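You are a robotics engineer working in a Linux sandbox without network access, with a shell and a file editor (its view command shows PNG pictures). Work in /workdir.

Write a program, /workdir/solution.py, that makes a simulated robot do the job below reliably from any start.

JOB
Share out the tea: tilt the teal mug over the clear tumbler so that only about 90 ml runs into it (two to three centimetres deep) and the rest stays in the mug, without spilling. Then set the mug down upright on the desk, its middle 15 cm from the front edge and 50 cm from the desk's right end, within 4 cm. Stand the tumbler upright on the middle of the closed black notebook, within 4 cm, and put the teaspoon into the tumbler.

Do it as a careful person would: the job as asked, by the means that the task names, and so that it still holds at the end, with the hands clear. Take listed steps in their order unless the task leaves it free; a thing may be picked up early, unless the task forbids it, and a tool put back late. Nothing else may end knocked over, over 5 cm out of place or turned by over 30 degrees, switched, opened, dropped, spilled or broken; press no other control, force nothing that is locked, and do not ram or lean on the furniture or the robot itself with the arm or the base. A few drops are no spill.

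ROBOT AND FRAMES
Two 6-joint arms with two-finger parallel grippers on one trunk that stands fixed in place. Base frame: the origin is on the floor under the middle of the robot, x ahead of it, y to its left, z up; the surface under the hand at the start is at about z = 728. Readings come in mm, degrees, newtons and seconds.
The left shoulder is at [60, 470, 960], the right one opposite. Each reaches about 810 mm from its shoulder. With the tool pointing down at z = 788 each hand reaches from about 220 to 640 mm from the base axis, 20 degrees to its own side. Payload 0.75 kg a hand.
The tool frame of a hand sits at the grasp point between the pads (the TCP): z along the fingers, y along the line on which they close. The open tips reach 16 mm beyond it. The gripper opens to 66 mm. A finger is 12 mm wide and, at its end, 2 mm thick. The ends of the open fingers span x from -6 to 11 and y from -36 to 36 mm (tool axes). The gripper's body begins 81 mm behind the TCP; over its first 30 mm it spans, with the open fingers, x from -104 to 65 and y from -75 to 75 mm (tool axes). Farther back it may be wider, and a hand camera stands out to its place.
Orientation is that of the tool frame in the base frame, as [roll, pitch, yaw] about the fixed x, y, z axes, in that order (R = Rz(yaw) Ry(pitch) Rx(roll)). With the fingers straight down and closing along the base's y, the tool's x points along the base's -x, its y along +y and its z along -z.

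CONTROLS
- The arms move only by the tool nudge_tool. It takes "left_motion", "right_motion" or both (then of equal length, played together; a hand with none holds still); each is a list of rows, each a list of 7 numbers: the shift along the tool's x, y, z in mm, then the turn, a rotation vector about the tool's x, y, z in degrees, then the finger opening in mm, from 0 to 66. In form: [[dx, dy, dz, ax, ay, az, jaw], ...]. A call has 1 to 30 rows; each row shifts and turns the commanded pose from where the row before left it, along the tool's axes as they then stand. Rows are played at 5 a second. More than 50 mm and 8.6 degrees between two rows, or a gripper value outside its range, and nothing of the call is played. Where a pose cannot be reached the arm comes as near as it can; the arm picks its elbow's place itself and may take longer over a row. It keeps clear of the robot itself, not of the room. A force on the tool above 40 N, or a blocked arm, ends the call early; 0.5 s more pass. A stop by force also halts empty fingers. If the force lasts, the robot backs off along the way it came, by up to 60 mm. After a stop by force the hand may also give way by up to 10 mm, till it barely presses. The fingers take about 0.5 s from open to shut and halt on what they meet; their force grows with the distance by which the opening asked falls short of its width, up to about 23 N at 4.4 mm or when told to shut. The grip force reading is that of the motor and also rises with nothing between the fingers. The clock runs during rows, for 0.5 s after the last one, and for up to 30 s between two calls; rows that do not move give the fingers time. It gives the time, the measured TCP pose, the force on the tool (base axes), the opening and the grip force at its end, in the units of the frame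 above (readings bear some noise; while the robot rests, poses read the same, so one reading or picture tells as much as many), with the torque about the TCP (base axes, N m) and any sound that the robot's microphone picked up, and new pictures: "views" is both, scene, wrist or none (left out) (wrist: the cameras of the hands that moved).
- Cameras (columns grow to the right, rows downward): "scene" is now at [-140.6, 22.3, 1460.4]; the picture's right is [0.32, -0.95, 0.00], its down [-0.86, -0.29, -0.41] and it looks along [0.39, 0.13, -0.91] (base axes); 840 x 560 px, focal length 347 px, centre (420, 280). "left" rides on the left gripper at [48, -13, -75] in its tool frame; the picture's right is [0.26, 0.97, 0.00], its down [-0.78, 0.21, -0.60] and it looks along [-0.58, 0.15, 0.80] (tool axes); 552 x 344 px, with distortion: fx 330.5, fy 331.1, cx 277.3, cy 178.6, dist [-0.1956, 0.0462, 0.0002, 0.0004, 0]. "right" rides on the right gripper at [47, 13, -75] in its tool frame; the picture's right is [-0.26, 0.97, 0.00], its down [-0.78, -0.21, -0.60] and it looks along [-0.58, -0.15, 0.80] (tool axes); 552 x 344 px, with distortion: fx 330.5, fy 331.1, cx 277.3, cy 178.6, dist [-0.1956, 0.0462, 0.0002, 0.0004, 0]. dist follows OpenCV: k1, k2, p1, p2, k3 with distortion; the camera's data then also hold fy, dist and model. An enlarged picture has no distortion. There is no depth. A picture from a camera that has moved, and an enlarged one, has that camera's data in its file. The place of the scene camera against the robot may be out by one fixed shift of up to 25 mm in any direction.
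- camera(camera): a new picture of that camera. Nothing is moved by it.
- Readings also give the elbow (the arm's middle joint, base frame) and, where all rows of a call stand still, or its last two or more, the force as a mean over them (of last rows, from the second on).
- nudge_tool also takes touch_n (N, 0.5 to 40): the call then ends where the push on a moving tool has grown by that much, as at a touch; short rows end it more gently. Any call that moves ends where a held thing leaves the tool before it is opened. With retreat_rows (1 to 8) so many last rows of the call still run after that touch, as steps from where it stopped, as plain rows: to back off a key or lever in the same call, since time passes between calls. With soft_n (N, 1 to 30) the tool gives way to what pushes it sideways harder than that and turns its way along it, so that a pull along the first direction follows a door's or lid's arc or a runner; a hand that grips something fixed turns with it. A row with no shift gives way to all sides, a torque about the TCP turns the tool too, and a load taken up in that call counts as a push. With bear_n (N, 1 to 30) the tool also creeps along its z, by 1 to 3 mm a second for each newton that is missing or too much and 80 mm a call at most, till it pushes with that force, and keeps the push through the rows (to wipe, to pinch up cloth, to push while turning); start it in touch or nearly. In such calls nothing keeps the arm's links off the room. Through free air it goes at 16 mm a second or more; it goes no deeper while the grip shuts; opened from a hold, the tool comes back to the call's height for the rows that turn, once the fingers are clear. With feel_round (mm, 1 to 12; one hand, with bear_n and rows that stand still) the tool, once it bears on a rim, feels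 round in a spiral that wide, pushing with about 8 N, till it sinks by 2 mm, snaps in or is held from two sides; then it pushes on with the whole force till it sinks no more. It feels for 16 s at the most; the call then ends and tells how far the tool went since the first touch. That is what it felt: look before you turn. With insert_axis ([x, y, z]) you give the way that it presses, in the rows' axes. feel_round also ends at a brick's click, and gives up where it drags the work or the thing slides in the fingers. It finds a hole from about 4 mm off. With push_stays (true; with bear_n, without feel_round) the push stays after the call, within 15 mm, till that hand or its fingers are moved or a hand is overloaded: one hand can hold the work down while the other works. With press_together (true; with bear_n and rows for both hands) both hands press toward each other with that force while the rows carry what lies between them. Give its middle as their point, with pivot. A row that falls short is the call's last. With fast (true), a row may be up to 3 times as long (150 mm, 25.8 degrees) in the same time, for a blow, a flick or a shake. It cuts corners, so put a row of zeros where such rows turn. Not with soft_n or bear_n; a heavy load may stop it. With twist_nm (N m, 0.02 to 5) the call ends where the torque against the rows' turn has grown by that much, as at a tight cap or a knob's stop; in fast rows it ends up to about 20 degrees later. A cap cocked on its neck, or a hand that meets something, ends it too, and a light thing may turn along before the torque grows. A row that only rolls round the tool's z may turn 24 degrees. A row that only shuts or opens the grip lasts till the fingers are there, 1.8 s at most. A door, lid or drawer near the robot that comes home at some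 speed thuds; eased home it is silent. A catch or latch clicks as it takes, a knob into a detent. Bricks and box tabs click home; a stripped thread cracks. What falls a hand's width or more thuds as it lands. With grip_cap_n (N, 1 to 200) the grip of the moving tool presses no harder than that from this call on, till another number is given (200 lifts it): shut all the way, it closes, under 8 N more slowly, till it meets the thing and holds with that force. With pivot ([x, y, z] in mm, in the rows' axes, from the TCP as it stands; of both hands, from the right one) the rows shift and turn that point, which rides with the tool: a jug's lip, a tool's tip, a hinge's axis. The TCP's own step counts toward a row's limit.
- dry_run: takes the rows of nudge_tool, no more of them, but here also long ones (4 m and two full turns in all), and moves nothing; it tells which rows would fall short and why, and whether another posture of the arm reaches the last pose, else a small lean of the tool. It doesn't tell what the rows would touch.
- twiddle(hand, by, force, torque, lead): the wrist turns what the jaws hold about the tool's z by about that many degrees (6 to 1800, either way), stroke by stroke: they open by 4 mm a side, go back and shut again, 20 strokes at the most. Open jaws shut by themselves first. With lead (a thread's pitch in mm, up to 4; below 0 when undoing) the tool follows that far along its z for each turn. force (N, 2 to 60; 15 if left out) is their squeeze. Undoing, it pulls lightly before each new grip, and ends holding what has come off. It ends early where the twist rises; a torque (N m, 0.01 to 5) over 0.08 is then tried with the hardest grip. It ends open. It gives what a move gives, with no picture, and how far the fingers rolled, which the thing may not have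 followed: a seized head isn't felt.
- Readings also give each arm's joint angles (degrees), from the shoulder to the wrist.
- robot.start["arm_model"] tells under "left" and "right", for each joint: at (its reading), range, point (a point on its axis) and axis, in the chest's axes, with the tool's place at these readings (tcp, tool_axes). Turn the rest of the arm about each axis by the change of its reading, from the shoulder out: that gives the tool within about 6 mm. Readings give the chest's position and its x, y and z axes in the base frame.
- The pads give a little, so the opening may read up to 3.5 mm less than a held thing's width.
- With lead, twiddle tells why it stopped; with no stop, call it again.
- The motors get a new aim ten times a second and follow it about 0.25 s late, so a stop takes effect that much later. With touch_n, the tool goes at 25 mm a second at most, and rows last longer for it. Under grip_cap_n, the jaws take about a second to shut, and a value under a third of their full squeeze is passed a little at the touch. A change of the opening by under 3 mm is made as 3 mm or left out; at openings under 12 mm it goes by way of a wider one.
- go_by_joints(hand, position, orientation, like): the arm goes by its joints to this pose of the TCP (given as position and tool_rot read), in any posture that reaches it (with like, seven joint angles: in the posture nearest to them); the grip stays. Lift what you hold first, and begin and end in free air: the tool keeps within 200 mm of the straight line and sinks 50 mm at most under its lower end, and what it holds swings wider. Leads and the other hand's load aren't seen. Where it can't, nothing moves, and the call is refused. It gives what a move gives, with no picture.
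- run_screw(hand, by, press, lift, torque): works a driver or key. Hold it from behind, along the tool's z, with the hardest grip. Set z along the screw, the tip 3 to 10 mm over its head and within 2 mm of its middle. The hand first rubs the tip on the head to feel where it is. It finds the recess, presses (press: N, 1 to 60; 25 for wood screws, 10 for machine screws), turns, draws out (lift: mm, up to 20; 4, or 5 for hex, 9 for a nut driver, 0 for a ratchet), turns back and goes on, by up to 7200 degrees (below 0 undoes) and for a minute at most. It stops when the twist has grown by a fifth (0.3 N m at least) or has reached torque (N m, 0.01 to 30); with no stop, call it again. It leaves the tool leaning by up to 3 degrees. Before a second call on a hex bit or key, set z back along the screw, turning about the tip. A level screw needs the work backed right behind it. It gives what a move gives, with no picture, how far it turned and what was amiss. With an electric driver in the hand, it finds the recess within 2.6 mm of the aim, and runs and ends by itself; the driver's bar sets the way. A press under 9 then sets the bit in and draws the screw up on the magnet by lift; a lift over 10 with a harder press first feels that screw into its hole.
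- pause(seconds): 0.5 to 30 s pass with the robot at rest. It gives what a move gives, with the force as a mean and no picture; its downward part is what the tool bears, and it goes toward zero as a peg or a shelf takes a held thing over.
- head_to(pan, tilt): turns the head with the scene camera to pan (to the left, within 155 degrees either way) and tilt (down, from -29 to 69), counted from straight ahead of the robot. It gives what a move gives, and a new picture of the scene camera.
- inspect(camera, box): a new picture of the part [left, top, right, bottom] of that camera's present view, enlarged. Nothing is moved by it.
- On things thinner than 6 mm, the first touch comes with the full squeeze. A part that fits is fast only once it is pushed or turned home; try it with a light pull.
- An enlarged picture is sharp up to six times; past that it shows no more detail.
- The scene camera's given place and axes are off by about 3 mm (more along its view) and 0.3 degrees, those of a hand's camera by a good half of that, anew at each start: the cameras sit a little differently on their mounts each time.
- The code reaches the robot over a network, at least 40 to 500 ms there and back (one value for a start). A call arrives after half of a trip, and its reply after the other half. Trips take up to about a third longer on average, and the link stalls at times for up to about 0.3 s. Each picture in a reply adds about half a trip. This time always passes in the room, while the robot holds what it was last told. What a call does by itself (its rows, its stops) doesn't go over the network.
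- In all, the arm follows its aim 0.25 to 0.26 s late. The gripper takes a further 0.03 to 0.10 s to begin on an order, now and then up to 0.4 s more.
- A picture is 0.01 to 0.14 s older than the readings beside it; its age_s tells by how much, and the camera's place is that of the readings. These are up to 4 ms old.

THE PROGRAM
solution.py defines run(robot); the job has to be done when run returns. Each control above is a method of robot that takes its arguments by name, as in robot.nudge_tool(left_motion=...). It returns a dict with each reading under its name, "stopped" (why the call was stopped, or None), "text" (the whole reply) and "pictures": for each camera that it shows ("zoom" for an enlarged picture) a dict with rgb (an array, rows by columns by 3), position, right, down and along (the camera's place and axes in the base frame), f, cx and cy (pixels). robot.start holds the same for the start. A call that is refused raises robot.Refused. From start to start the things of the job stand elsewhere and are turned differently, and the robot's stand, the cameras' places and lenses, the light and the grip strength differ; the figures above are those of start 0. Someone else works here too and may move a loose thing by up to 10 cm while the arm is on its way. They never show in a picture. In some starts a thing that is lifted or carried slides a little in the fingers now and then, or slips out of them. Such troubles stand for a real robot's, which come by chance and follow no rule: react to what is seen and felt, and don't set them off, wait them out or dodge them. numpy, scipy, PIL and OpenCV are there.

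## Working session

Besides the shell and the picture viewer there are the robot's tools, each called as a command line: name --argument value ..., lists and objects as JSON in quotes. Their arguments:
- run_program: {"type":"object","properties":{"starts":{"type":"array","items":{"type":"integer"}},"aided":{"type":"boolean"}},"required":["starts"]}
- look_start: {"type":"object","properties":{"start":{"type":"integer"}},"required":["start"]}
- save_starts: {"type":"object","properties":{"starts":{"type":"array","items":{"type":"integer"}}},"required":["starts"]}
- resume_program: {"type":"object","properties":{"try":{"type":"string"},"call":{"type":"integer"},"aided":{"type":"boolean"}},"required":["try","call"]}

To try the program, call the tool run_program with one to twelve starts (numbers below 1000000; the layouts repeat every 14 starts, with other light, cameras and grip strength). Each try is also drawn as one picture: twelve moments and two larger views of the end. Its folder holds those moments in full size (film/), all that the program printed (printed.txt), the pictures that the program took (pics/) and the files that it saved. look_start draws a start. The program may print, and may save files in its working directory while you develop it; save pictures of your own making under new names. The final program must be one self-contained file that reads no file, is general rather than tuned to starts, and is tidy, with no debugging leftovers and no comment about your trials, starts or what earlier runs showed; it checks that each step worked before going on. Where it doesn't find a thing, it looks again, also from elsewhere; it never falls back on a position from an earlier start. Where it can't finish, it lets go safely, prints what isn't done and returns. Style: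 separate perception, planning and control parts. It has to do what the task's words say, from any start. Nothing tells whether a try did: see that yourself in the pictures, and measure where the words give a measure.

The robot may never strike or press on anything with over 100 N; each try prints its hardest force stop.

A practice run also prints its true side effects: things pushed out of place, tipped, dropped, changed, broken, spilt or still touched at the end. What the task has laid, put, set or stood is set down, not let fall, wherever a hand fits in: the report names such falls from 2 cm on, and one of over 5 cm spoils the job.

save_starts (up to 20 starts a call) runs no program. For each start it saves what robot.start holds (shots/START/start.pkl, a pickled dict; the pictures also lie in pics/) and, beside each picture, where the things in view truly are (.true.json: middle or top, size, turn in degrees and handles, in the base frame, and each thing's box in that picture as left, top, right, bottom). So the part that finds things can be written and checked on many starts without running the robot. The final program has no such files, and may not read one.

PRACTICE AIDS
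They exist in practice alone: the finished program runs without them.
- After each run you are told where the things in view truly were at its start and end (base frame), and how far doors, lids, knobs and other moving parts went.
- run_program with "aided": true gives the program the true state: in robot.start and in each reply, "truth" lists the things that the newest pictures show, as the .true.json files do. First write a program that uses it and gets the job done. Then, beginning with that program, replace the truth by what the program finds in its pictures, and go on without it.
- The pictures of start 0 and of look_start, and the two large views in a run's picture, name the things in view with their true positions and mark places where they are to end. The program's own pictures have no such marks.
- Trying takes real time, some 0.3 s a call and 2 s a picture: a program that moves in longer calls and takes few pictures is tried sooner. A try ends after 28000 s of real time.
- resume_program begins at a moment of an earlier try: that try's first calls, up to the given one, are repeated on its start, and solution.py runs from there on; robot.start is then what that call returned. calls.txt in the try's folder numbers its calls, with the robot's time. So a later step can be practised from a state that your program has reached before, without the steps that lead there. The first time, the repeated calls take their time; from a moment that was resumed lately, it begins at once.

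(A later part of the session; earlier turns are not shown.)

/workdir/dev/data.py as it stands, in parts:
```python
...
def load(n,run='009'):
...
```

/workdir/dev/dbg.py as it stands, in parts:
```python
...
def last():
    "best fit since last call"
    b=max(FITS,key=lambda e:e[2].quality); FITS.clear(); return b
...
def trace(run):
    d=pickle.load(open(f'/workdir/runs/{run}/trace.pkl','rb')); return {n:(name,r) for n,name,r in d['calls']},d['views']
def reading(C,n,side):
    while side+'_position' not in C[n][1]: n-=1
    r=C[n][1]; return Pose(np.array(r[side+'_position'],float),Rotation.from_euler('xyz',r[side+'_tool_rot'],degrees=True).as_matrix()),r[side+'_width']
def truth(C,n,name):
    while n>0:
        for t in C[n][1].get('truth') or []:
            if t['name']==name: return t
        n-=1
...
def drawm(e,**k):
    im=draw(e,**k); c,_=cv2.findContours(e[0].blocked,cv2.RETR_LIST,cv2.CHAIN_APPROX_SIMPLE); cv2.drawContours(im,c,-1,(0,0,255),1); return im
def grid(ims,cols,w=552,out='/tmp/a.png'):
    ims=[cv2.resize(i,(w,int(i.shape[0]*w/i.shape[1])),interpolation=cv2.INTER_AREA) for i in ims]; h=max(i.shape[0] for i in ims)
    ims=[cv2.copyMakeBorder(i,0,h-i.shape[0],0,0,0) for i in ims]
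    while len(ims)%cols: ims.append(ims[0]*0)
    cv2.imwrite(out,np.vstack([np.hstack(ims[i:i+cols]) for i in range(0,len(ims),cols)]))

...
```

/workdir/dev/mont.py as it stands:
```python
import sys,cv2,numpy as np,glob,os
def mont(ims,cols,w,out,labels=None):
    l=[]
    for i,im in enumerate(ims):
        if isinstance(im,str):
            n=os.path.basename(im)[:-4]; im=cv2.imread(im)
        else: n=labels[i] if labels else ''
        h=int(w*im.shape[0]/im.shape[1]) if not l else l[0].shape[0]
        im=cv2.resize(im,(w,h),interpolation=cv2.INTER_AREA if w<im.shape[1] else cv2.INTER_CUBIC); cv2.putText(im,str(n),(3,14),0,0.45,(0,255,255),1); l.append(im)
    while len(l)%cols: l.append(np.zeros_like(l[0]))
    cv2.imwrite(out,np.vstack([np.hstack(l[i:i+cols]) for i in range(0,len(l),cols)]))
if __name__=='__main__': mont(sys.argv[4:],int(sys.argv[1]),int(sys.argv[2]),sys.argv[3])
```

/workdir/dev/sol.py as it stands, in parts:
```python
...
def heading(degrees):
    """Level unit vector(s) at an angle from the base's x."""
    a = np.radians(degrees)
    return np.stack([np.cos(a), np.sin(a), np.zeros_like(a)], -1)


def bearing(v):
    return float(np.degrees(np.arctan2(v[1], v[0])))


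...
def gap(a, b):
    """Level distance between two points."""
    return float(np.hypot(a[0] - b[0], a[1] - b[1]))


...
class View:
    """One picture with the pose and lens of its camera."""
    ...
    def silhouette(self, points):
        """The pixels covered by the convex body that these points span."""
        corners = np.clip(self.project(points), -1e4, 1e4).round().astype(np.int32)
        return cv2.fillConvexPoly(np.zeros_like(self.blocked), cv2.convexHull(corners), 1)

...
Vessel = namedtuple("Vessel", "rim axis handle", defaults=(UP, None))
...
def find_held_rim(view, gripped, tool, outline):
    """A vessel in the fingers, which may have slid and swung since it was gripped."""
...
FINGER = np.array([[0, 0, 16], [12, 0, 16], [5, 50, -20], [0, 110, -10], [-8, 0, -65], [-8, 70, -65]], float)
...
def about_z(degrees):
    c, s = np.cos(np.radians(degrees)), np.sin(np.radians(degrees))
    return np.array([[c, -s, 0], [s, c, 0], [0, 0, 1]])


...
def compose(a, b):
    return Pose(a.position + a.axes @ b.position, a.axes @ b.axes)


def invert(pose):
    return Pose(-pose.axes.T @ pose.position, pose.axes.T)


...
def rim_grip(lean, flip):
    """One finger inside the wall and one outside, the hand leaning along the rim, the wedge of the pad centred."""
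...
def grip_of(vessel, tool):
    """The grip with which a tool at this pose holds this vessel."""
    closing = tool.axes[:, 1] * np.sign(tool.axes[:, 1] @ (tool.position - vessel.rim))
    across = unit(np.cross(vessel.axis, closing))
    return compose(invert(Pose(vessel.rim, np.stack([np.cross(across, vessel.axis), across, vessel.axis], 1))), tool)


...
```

View /tmp/a.png

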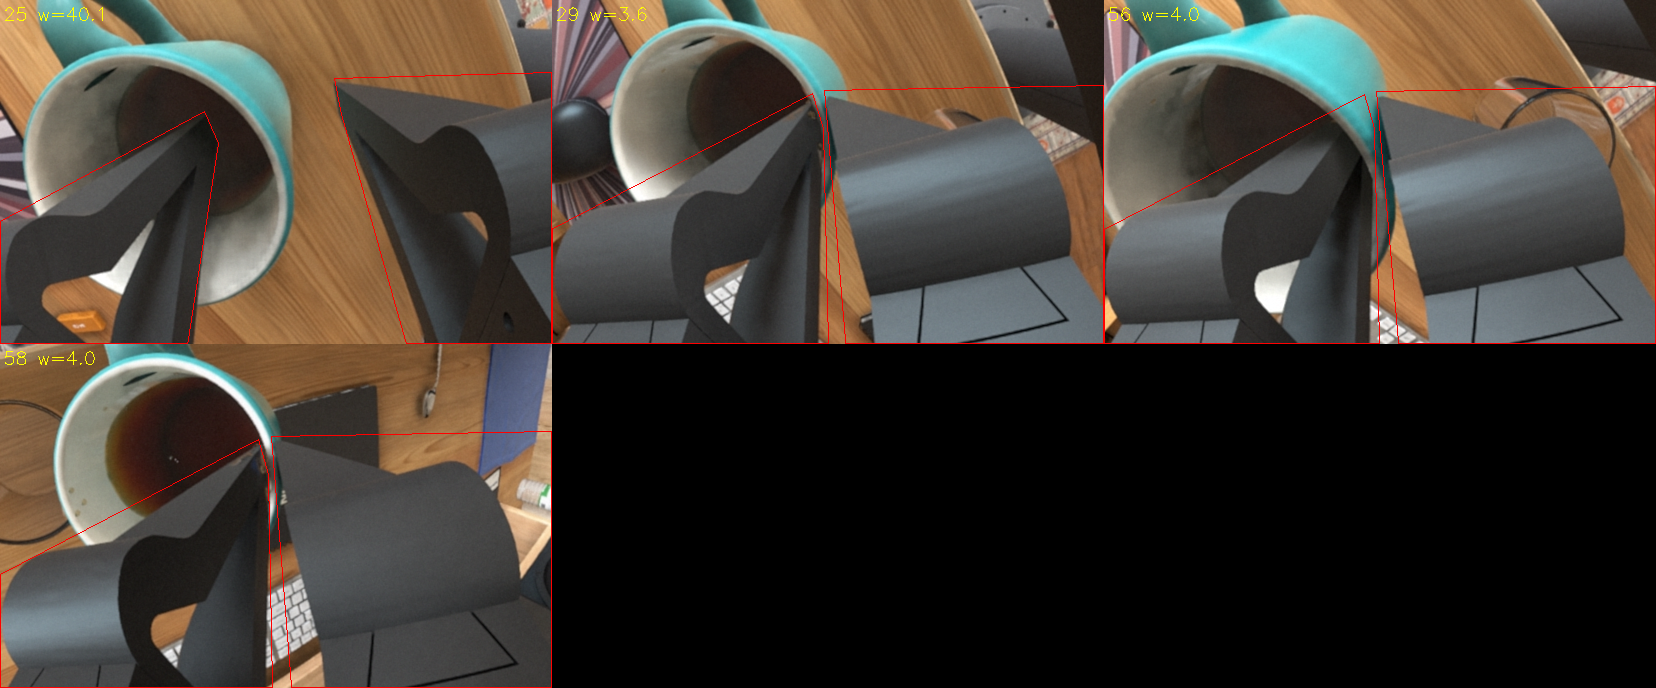

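```bash
cd /workdir/dev; cat > mkheld.py <<'E'
"collects wrist pictures of held vessels: /tmp/held.pkl"
from dbg import *
import re,os
S=[]
for run in sorted(os.listdir('../runs')):
    if run[:3]<'014' or not os.path.exists(f'../runs/{run}/trace.pkl'): continue
    try: C,V=trace(run)
    except Exception as e: print(run,e); continue
    for side in ('left','right'):
        closed=None; w0=66
        for n in sorted(C):
            k,r=C[n]
            if side+'_width' in r:
                w=r[side+'_width']
                if w0>30 and w<12: closed=n
                if w>20: closed=None
                w0=w
            if k=='camera' and side in r['pictures'] and closed and w0>1:
                t0,_=reading(C,closed,side)
                if t0.position[2]<765: continue
                cands={nm:truth(C,closed-1,nm) for nm in('mug','tumbler')}
                if None in cands.values(): continue
                nm=min(cands,key=lambda a:gap(cands[a]['centre'],t0.position)); tr=cands[nm]
                axis=np.array(tr['centre'],float)-(19*heading(tr['yaw']) if nm=='mug' else 0)
                ysign=np.sign(t0.axes[:,1]@(t0.position-axis)); 
                face=bearing(t0.axes[:,1]*ysign)
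                g=min(((le,f) for le in (0,-10,10,-15,15,-18,18,-26,26,-35,35) for f in (1,-1)),key=lambda a:np.linalg.norm(about_z(face)@rim_grip(*a).axes-t0.axes))
                t,w=reading(C,n,side); tn=truth(C,n,nm)
                top0=tr['centre'][2]+(49 if nm=='mug' else 44.7)
                S.append(dict(run=run,n=n,side=side,name=nm,lean=g[0],flip=g[1],pic=r['pictures'][side],tool=t,w=w,tool0=t0,true0=tr,true=tn))
pickle.dump(S,open('/tmp/held.pkl','wb')); print(len(S),Counter((s['name'],s['lean'],s['flip'],s['side']) for s in S))
E
python mkheld.py
cat > t20.py <<'E'
from dbg import *
import sys
from multiprocessing import Pool
S=pickle.load(open('/tmp/held.pkl','rb'))
def one(s):
    v=View(s['pic']); t=s['tool']; w=s['w']
    for sign in (-1,1): v.blocked|=v.silhouette(t.position+((FINGER+[0,w/2,0])*[1,sign,1])@t.axes.T)
    grip=rim_grip(s['lean'],s['flip']); f=compose(t,invert(grip)); t0=time.time()
    r=find_held_rim(v,Vessel(f.position,f.axes[:,2]),t,mug_outline if s['name']=='mug' else glass_rim); e=last()
    g=r and grip_of(r,t)
    # true depth from the distance between truth centre and tool along the tool's axis
    return s['run'],s['n'],s['name'][:3],s['lean'],s['flip'],round(e[2].quality,2),e[2].params,g and g.position,s['true']['tilt'],round(time.time()-t0,1),drawm(e)
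if __name__=='__main__':
    R=Pool(2).map(one,S); pickle.dump(R,open('/tmp/heldres.pkl','wb'))
    for i,r in enumerate(R):
        if r[5]<0.8 or r[0][:3]!='019': print(i,*r[:-1])
E
python t20.py
```

```text
162 Counter({('mug', 0, 1, 'right'): 94, ('mug', 10, 1, 'right'): 14, ('mug', -15, 1, 'right'): 13, ('tumbler', 0, -1, 'left'): 12, ('mug', 15, 1, 'right'): 10, ('tumbler', 26, 1, 'right'): 6, ('mug', -10, 1, 'right'): 5, ('tumbler', 0, 1, 'right'): 4, ('tumbler', 15, 1, 'right'): 2, ('tumbler', 26, -1, 'left'): 2})
0 014_start0 28 mug 0 1 0.91 [ 0.9 -1.  23.3 -1.6  0.1] [37.4 -3.4  3.3] 1 0.2
1 014_start0 31 mug 0 1 0.94 [ 0.9 -1.3 22.7 -1.4 -0.5] [37.7 -3.4  2.7] 27 0.2
2 014_start1 29 mug 0 1 0.78 [-2.2 -2.6  6.7 -1.5  1.3] [ 39.   -0.3 -13.3] 3 0.2
3 014_start1 33 mug 0 1 0.93 [-2.4 -1.7  6.6 -1.   1.3] [ 38.1  -0.1 -13.4] 37 0.2
4 014_start1 44 mug 0 1 0.85 [-1.5 -2.   3.  -1.   0.4] [ 38.4  -1.  -17. ] 1 0.2
5 014_start1 67 tum 0 1 0.9 [ 0.3 -0.5  5.2 -2.  -1.2] [ 36.9  -2.8 -14.8] 3 0.1
6 014_start1 72 tum 0 1 1.0 [-0.3 -2.4  9.4  0.9  0.5] [ 38.8  -2.2 -10.6] 5 0.1
7 014_start2 77 tum 0 -1 0.87 [ 1.6  1.  12.1  0.1 -2.3] [37.4  4.1 -7.9] 7 0.1
8 014_start2 80 tum 0 -1 0.93 [ 1.2  1.2 12.6  0.5 -1.7] [37.6  3.8 -7.4] 8 0.1
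9 014_start2 29 mug 0 1 0.88 [ 1.2 -0.2  7.7 -1.2  1.7] [ 36.6  -3.7 -12.3] 2 0.2
10 014_start2 33 mug 0 1 0.93 [ 0.4 -0.2  8.  -1.6  1.8] [ 36.6  -2.9 -12. ] 27 0.2
11 014_start2 45 mug 0 1 0.77 [ 0.4 -0.7  6.5 -1.   1.8] [ 37.1  -2.9 -13.5] 10 0.2
12 015_start0 29 mug 0 1 0.94 [ 1.3 -0.9 -2.1 -1.1  0.5] [ 37.3  -3.8 -22.1] 1 0.2
13 015_start0 31 mug 0 1 0.95 [ 0.9 -0.4 -2.5 -1.2  0.5] [ 36.8  -3.4 -22.5] 36 0.3
14 015_start0 41 mug 0 1 0.95 [ 1.  -0.  -2.9 -0.8  0.5] [ 36.4  -3.5 -22.9] 38 0.2
15 015_start0 44 mug 0 1 0.87 [ 1.3 -1.  -3.5 -1.   0.2] [ 37.4  -3.8 -23.5] 3 0.2
16 015_start0 46 mug 0 1 0.88 [ 1.4 -0.5 -4.3 -1.1 -0.1] [ 36.9  -3.9 -24.3] 2 0.2
17 015_start0 74 tum 15 1 0.95 [ 2.9 -0.5  1.4  0.7 -0.4] [ 36.9   1.2 -20.5] 2 0.1
18 015_start0 78 tum 15 1 0.84 [ 3.8 -0.9  4.7  2.4  3.6] [ 37.3   0.5 -17.4] 9 0.1
19 015_start1 30 mug 0 1 0.71 [-2.1 -2.2 -2.8 -1.4  0.8] [ 38.6  -0.3 -22.8] 3 0.2
20 015_start1 33 mug 0 1 0.92 [-2.2 -1.2 -2.5 -1.   1. ] [ 37.6  -0.3 -22.5] 37 0.2
21 015_start1 42 mug 0 1 0.94 [-2.5 -1.3 -2.8 -0.8  1.1] [ 37.7   0.  -22.8] 40 0.3
22 015_start1 45 mug 0 1 0.94 [-1.6 -1.5 -5.  -1.1  0.3] [ 37.9  -0.9 -25. ] 1 0.3
23 015_start1 47 mug 0 1 0.93 [-1.6 -1.5 -4.7 -1.2  0.2] [ 37.9  -0.9 -24.7] 1 0.2
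24 015_start1 74 tum 0 1 0.58 [-1.3 -1.7  0.6 -1.7 -0.7] None 4 0.1
25 015_start1 78 tum 0 1 0.64 [-2.4 -3.3  3.4 -0.1  0.1] [ 39.7  -0.1 -16.6] 2 0.1
26 015_start2 78 tum 0 -1 0.78 [ 0.3  0.8  2.5  1.2 -4.1] [ 37.2   2.9 -17.5] 8 0.1
27 015_start2 80 tum 0 -1 0.86 [ 0.6  0.4  2.2  1.7 -3.2] [ 36.8   3.1 -17.8] 8 0.1
28 015_start2 29 mug 0 1 0.81 [ 1.  -0.1 -0.  -1.3  1.7] [ 36.5  -3.5 -20. ] 1 0.2
29 015_start2 32 mug 0 1 0.92 [ 0.8 -0.  -0.  -1.3  1.8] [ 36.4  -3.3 -20. ] 31 0.3
30 015_start2 43 mug 0 1 0.94 [ 1.5  0.5  0.5 -0.6  0. ] [ 35.9  -4.  -19.5] 33 0.3
31 015_start2 46 mug 0 1 0.9 [ 1.1 -0.5 -1.9 -1.1  1.1] [ 36.9  -3.6 -21.9] 2 0.2
32 015_start2 48 mug 0 1 0.89 [ 1.  -0.3 -1.8 -1.2  1.1] [ 36.7  -3.5 -21.8] 1 0.2
33 015_start3 45 mug 0 1 0.92 [ 2.   0.3  2.3 -0.8  1.7] [ 36.1  -4.5 -17.7] 4 0.3
34 016_start2 78 tum 0 -1 0.84 [4.1 0.3 5.5 4.1 2.8] [ 36.7   6.5 -14.5] 5 0.1
35 016_start2 80 tum 0 -1 0.81 [ 2.9  1.3  3.1  0.  -1.2] [ 37.7   5.4 -16.9] 4 0.1
36 016_start2 29 mug 15 1 0.95 [ 5.   1.1  1.7 -0.9  1.3] [ 35.3  -1.1 -20.8] 1 0.2
37 016_start2 32 mug 15 1 0.94 [ 4.4  1.2  1.8 -1.   1.5] [ 35.2  -0.6 -20.5] 32 0.2
38 016_start2 44 mug 15 1 0.93 [ 5.3  1.1  2.1 -0.3  2.1] [ 35.3  -1.4 -20.5] 32 0.3
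39 016_start2 47 mug 15 1 0.86 [ 5.3  0.7  0.  -0.6  1.9] [ 35.7  -1.4 -22.5] 1 0.3
40 016_start2 49 mug 15 1 0.87 [ 5.1  0.8 -0.2 -0.9  1.8] [ 35.6  -1.2 -22.7] 1 0.3
41 016_start3 185 tum 26 -1 0.88 [ 2.9 -0.5 -4.3 -3.3 -2.5] [ 35.9  -2.4 -22.8] 2 0.1
42 016_start3 187 tum 26 -1 0.91 [ 3.4 -1.6 -1.9 -0.2  5.4] [ 34.8  -1.  -20.6] 10 0.1
43 016_start3 30 mug -15 1 0.64 [-5.4 -0.1 -1.4 -0.1 -2.2] [ 36.5  -3.5 -22.7] 2 0.2
44 016_start3 32 mug -15 1 0.51 [-5.2  1.4 -3.2  0.9 -3.1] None 31 0.3
45 016_start3 37 mug -15 1 0.78 [-6.  -0.1 -0.8  0.3 -2.6] [ 36.5  -2.9 -22.2] 1 0.2
46 016_start3 39 mug -15 1 0.79 [-5.9 -0.3 -0.6  0.3 -2.5] [ 36.7  -3.  -22.1] 1 0.3
47 016_start3 85 mug -15 1 0.69 [-5.2  1.1 -1.8  1.9  1.3] [ 35.3  -3.9 -23. ] 1 0.2
48 016_start3 88 mug -15 1 0.65 [-6.4  0.8 -0.5  3.4 -0.7] [ 35.6  -3.  -22.1] 30 0.2
49 016_start3 100 mug -15 1 0.88 [-6.2 -0.8  1.8  2.4 -1.1] [ 37.2  -3.  -19.7] 1 0.2
50 016_start3 102 mug -15 1 0.78 [-6.9 -0.4  2.3  2.3 -1.1] [ 36.8  -2.4 -19.4] 2 0.3
51 016_start3 131 mug -15 1 0.85 [-5.7  0.  -0.4  1.5 -2.7] [ 36.3  -3.4 -21.8] 2 0.2
52 016_start3 133 mug -15 1 0.71 [-5.2  2.  -2.7  2.7 -3.3] [ 34.3  -4.1 -23.9] 32 0.3
53 016_start3 145 mug -15 1 0.67 [-4.5  2.1 -3.3  2.3 -3.3] [ 34.2  -4.6 -24.3] 34 0.2
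54 016_start3 148 mug -15 1 0.85 [-4.1  0.  -0.2  0.5 -4.5] [ 36.4  -4.7 -21.1] 2 0.3
55 016_start3 150 mug -15 1 0.85 [-4.4  0.2  0.6  0.5 -4.1] [ 36.2  -4.5 -20.4] 2 0.3
56 016_start4 107 tum 0 -1 0.64 [-0.6  2.2  3.  -0.6  0.2] [ 38.6   1.9 -17. ] 1 0.1
57 016_start4 109 tum 0 -1 0.72 [0.  1.3 3.  1.9 0.7] [ 37.7   2.5 -17. ] 4 0.1
58 016_start4 29 mug 15 1 0.85 [5.  0.3 1.7 0.8 0.3] [ 36.1  -0.9 -20.8] 3 0.3
59 016_start4 31 mug 15 1 0.94 [6.1 1.1 2.5 0.6 2. ] [ 35.3  -2.  -20.3] 35 0.3
60 016_start4 41 mug 15 1 0.78 [ 5.9 -0.2 -2.7  7.4 -7. ] [ 36.7  -0.4 -25.5] 36 0.2
61 016_start4 44 mug 15 1 0.62 [  2.3   0.8  -6.1   3.2 -19.6] [ 35.5   2.4 -27.9] 14 0.2
62 016_start4 46 mug 15 1 0.65 [10.6  0.6  5.7  3.8  7.6] [ 35.8  -6.  -18.2] 2 0.3
63 018_start12 76 tum 0 -1 0.69 [ 2.3  3.3 14.4  3.2 12.9] [39.7  4.5 -5.6] 1 0.1
64 018_start12 77 tum 0 -1 0.67 [ 2.1  2.6 12.7  3.5 11.3] [39.   4.4 -7.3] 1 0.1
65 018_start12 110 tum 0 -1 0.61 [1.1 2.3 9.  3.1 4.2] [ 38.7   3.5 -11. ] 2 0.1
66 018_start12 112 tum 0 -1 0.67 [-0.9 -0.7 -0.4  1.3 -4.6] [ 35.7   1.6 -20.4] 3 0.1
67 018_start12 30 mug -10 1 0.62 [-4.4  1.8 -2.4  1.9  1.6] [ 34.6  -2.4 -22.9] 0 0.2
68 018_start12 33 mug -10 1 0.8 [-7.2 -1.5  1.2 -1.1 -1. ] [ 37.9   0.7 -19.8] 37 0.2
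69 018_start12 42 mug -10 1 0.55 [-1.2  1.3 -2.4  0.4 -9.6] None 34 0.2
70 018_start12 45 mug -10 1 0.6 [-4.2 -0.6 -0.1  0.5 -5.6] None 2 0.2
71 018_start12 47 mug -10 1 0.64 [-4.4 -0.4 -0.1  0.4 -5.7] [ 36.8  -2.2 -20.7] 1 0.2
72 018_start4 29 mug 10 1 0.8 [ 8.5 -0.7 28.2 -1.9 -5.4] [37.1 -7.1  6. ] 4 0.2
73 018_start4 30 mug 10 1 0.78 [ 8.3 -0.7 27.7 -1.9 -5.4] [37.  -6.8  5.6] 4 0.2
74 018_start4 56 mug 10 1 0.89 [ 5.7 -0.   1.1  1.1  4.9] [ 36.4  -3.9 -20.6] 7 0.2
75 018_start4 58 mug 10 1 0.43 [  0.9  -0.8 -13.4  -0.6   9.2] None 34 0.2
76 018_start8 30 mug 10 1 0.8 [ 1.9  0.4 -3.  -2.5  1.6] [ 36.   -0.5 -24. ] 1 0.3
77 018_start8 33 mug 10 1 0.96 [ 2.3  2.2 -4.8 -1.3  2. ] [ 34.1  -0.8 -25.8] 33 0.2
78 018_start8 45 mug 10 1 0.94 [ 2.6  2.6 -5.1 -0.9  2.2] [ 33.8  -1.1 -26.3] 34 0.2
79 018_start8 48 mug 10 1 0.85 [ 2.9  1.9 -5.6 -0.7  2.1] [ 34.5  -1.4 -26.7] 3 0.2
80 018_start8 50 mug 10 1 0.84 [ 3.1  1.6 -5.6 -1.2  3.7] [ 34.8  -1.5 -26.9] 2 0.2
81 018_start8 79 tum 26 1 0.93 [ 7.6  3.7 19.1 -4.6  4.8] [32.6 -3.9 -1.5] 3 0.1
82 018_start8 80 tum 26 1 0.93 [ 7.4  4.  17.8 -5.1  4.3] [32.3 -3.8 -2.6] 3 0.1
83 018_start8 104 tum 26 1 0.98 [5.6 1.9 8.1 1.1 8.5] [ 34.5  -0.8 -11.6] 8 0.1
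84 018_start8 108 tum 26 1 0.83 [ 5.9  0.7 10.4  2.1 11.1] [35.7 -0.8 -9.4] 3 0.1
85 018_start9 29 mug 10 1 0.95 [ 5.2 -0.9 -2.8 -0.1  1.9] [ 37.3  -3.6 -24.4] 2 0.2
86 018_start9 31 mug 10 1 0.93 [ 5.5 -0.4 -1.6 -0.2  2.5] [ 36.8  -3.9 -23.2] 37 0.3
87 018_start9 42 mug 10 1 0.95 [ 7.6  0.3 -0.9  1.5  6. ] [ 36.1  -5.8 -22.9] 38 0.2
88 018_start9 45 mug 10 1 0.97 [ 7.9 -0.8 -1.9  0.5  6.1] [ 37.2  -6.2 -23.9] 2 0.2
89 018_start9 47 mug 10 1 0.96 [ 7.2 -0.9 -0.1  0.5  6.4] [ 37.3  -5.5 -22.1] 1 0.2
90 018_start9 75 tum 26 1 0.88 [ 5.5 -0.6  8.3  2.7  5.1] [ 37.   -0.2 -11.3] 4 0.1
91 018_start9 78 tum 26 1 0.75 [ 4.9 -0.2  5.2  0.4  2.8] [ 36.6  -0.3 -14.2] 9 0.1
101 019_start4 101 mug 0 1 0.79 [ 3.1 -1.6 19.7 -3.1 -7.4] [38.  -5.8 -0.3] 3 0.2
140 019_start8 128 mug 0 1 0.74 [  0.6   1.5 -11.7  -0.6   4. ] [ 34.9  -3.  -31.7] 5 0.2
145 019_start8 179 mug 0 1 0.79 [ 0.2  1.4 -2.2 -0.1 -0.3] [ 35.   -2.7 -22.2] 3 0.2
160 019_start8 310 mug 0 1 0.78 [ 0.4  1.2 -2.  -0.2  0.3] [ 35.2  -2.9 -22. ] 2 0.2
```

```bash
cd /workdir/dev; cat > t21.py <<'E'
from dbg import *
import sys
R=pickle.load(open('/tmp/heldres.pkl','rb'))
ims=[]
for i in map(int,sys.argv[1:]):
    im=R[i][-1].copy(); cv2.putText(im,str(i),(3,20),0,0.7,(0,255,255),2); ims.append(im)
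grid(ims,3,552)
E
python t21.py 24 44 61 63 65 67 69 70 75
```

```text
(no output)
```

View /tmp/a.png

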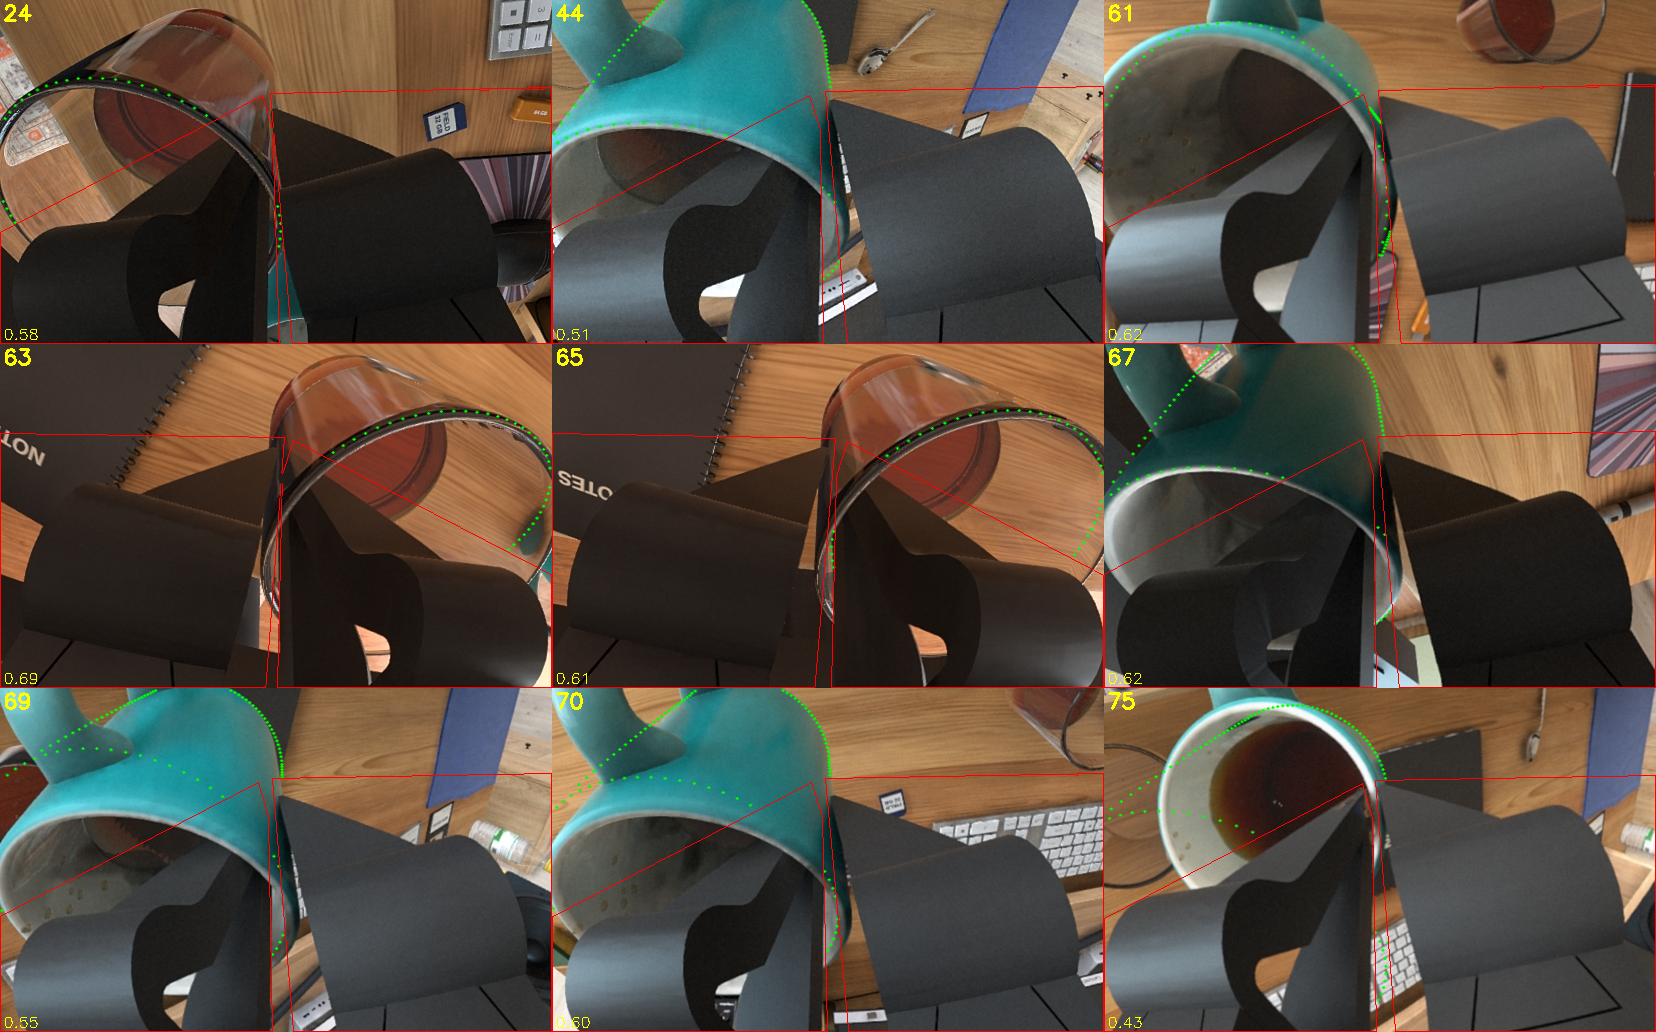

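```bash
cd /workdir/dev; python - <<'E'
from dbg import *
S=pickle.load(open('/tmp/held.pkl','rb'))
ims=[]
for i in (5,17,24,34,41,56,63,81,90):
    im=S[i]['pic']['rgb'][:,:,::-1].copy(); cv2.putText(im,f"{i} lean {S[i]['lean']}",(3,335),0,0.7,(0,255,255),2); ims.append(im)
grid(ims,3,620)
E
```

```text
(no output)
```

View /tmp/a.png

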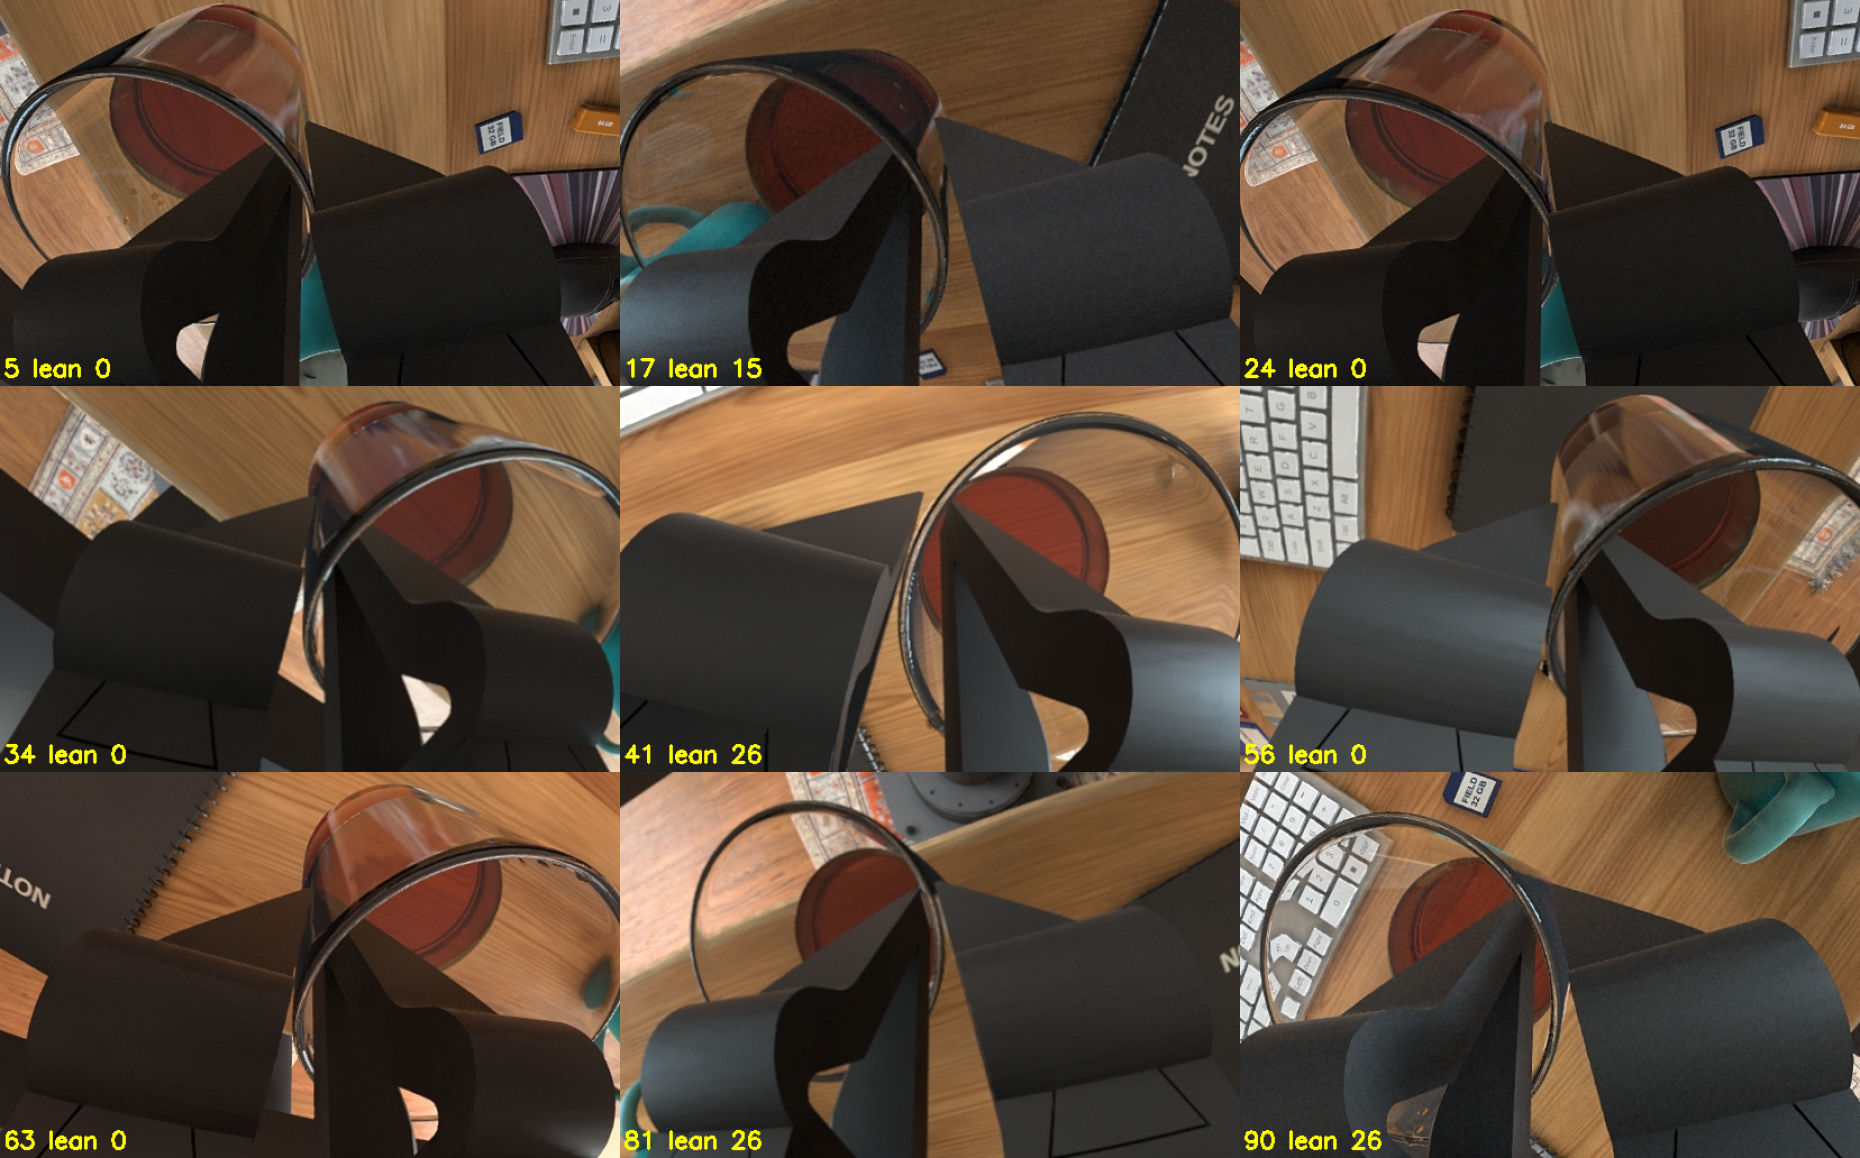

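```bash
cd /workdir/dev; cat ed.py; python - <<'E'
from dbg import *
S=pickle.load(open('/tmp/held.pkl','rb'))
for i,s in enumerate(S):
    if s['name']=='tumbler':
        print(i,s['run'],s['n'],s['lean'],'w',s['w'],'tool-ves at close %.1f'%(s['tool0'].position[2]-s['true0']['centre'][2]-44.7),'now %.1f'%(s['tool'].position[2]-s['true']['centre'][2]-44.7),'tilt',s['true']['tilt'],'nominal %.1f'%rim_grip(s['lean'],1).position[2])
E
```

```text
def sub(p,old,new):
    p='/workdir/dev/src/'+p; s=open(p).read(); assert s.count(old)==1,(p,old[:60],s.count(old)); open(p,'w').write(s.replace(old,new))
def between(p,a,b,new):
    p='/workdir/dev/src/'+p; s=open(p).read(); i=s.index(a); j=s.index(b,i) if b else len(s); open(p,'w').write(s[:i]+new+s[j:])
5 014_start1 67 0 w 3.0 tool-ves at close -8.8 now -7.5 tilt 3 nominal -20.0
6 014_start1 72 0 w 3.0 tool-ves at close -8.8 now -7.7 tilt 5 nominal -20.0
7 014_start2 77 0 w 4.1 tool-ves at close -5.5 now -4.5 tilt 7 nominal -20.0
8 014_start2 80 0 w 4.1 tool-ves at close -5.5 now -5.7 tilt 8 nominal -20.0
17 015_start0 74 15 w 5.5 tool-ves at close -16.7 now -15.8 tilt 2 nominal -21.2
18 015_start0 78 15 w 5.5 tool-ves at close -16.7 now -19.4 tilt 9 nominal -21.2
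24 015_start1 74 0 w 2.7 tool-ves at close -15.6 now -13.7 tilt 4 nominal -20.0
25 015_start1 78 0 w 2.7 tool-ves at close -15.6 now -14.3 tilt 2 nominal -20.0
26 015_start2 78 0 w 3.7 tool-ves at close -17.4 now -12.6 tilt 8 nominal -20.0
27 015_start2 80 0 w 3.7 tool-ves at close -17.4 now -13.7 tilt 8 nominal -20.0
34 016_start2 78 0 w 4.1 tool-ves at close -18.1 now -14.2 tilt 5 nominal -20.0
35 016_start2 80 0 w 4.1 tool-ves at close -18.1 now -15.5 tilt 4 nominal -20.0
41 016_start3 185 26 w 7.0 tool-ves at close -16.7 now -18.5 tilt 2 nominal -17.2
42 016_start3 187 26 w 6.0 tool-ves at close -16.7 now -14.0 tilt 10 nominal -17.2
56 016_start4 107 0 w 3.6 tool-ves at close -21.4 now -20.4 tilt 1 nominal -20.0
57 016_start4 109 0 w 3.6 tool-ves at close -21.4 now -22.3 tilt 4 nominal -20.0
63 018_start12 76 0 w 2.6 tool-ves at close -18.2 now -19.0 tilt 1 nominal -20.0
64 018_start12 77 0 w 2.6 tool-ves at close -18.2 now -19.0 tilt 1 nominal -20.0
65 018_start12 110 0 w 3.8 tool-ves at close -19.1 now -18.3 tilt 2 nominal -20.0
66 018_start12 112 0 w 3.8 tool-ves at close -19.1 now -20.8 tilt 3 nominal -20.0
81 018_start8 79 26 w 3.9 tool-ves at close -19.6 now 4.2 tilt 3 nominal -17.2
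82 018_start8 80 26 w 3.9 tool-ves at close -19.6 now 4.2 tilt 3 nominal -17.2
83 018_start8 104 26 w 5.5 tool-ves at close -18.5 now -15.8 tilt 8 nominal -17.2
84 018_start8 108 26 w 5.2 tool-ves at close -18.5 now -19.6 tilt 3 nominal -17.2
90 018_start9 75 26 w 6.2 tool-ves at close -14.1 now -12.1 tilt 4 nominal -17.2
91 018_start9 78 26 w 6.2 tool-ves at close -14.1 now -7.3 tilt 9 nominal -17.2
```

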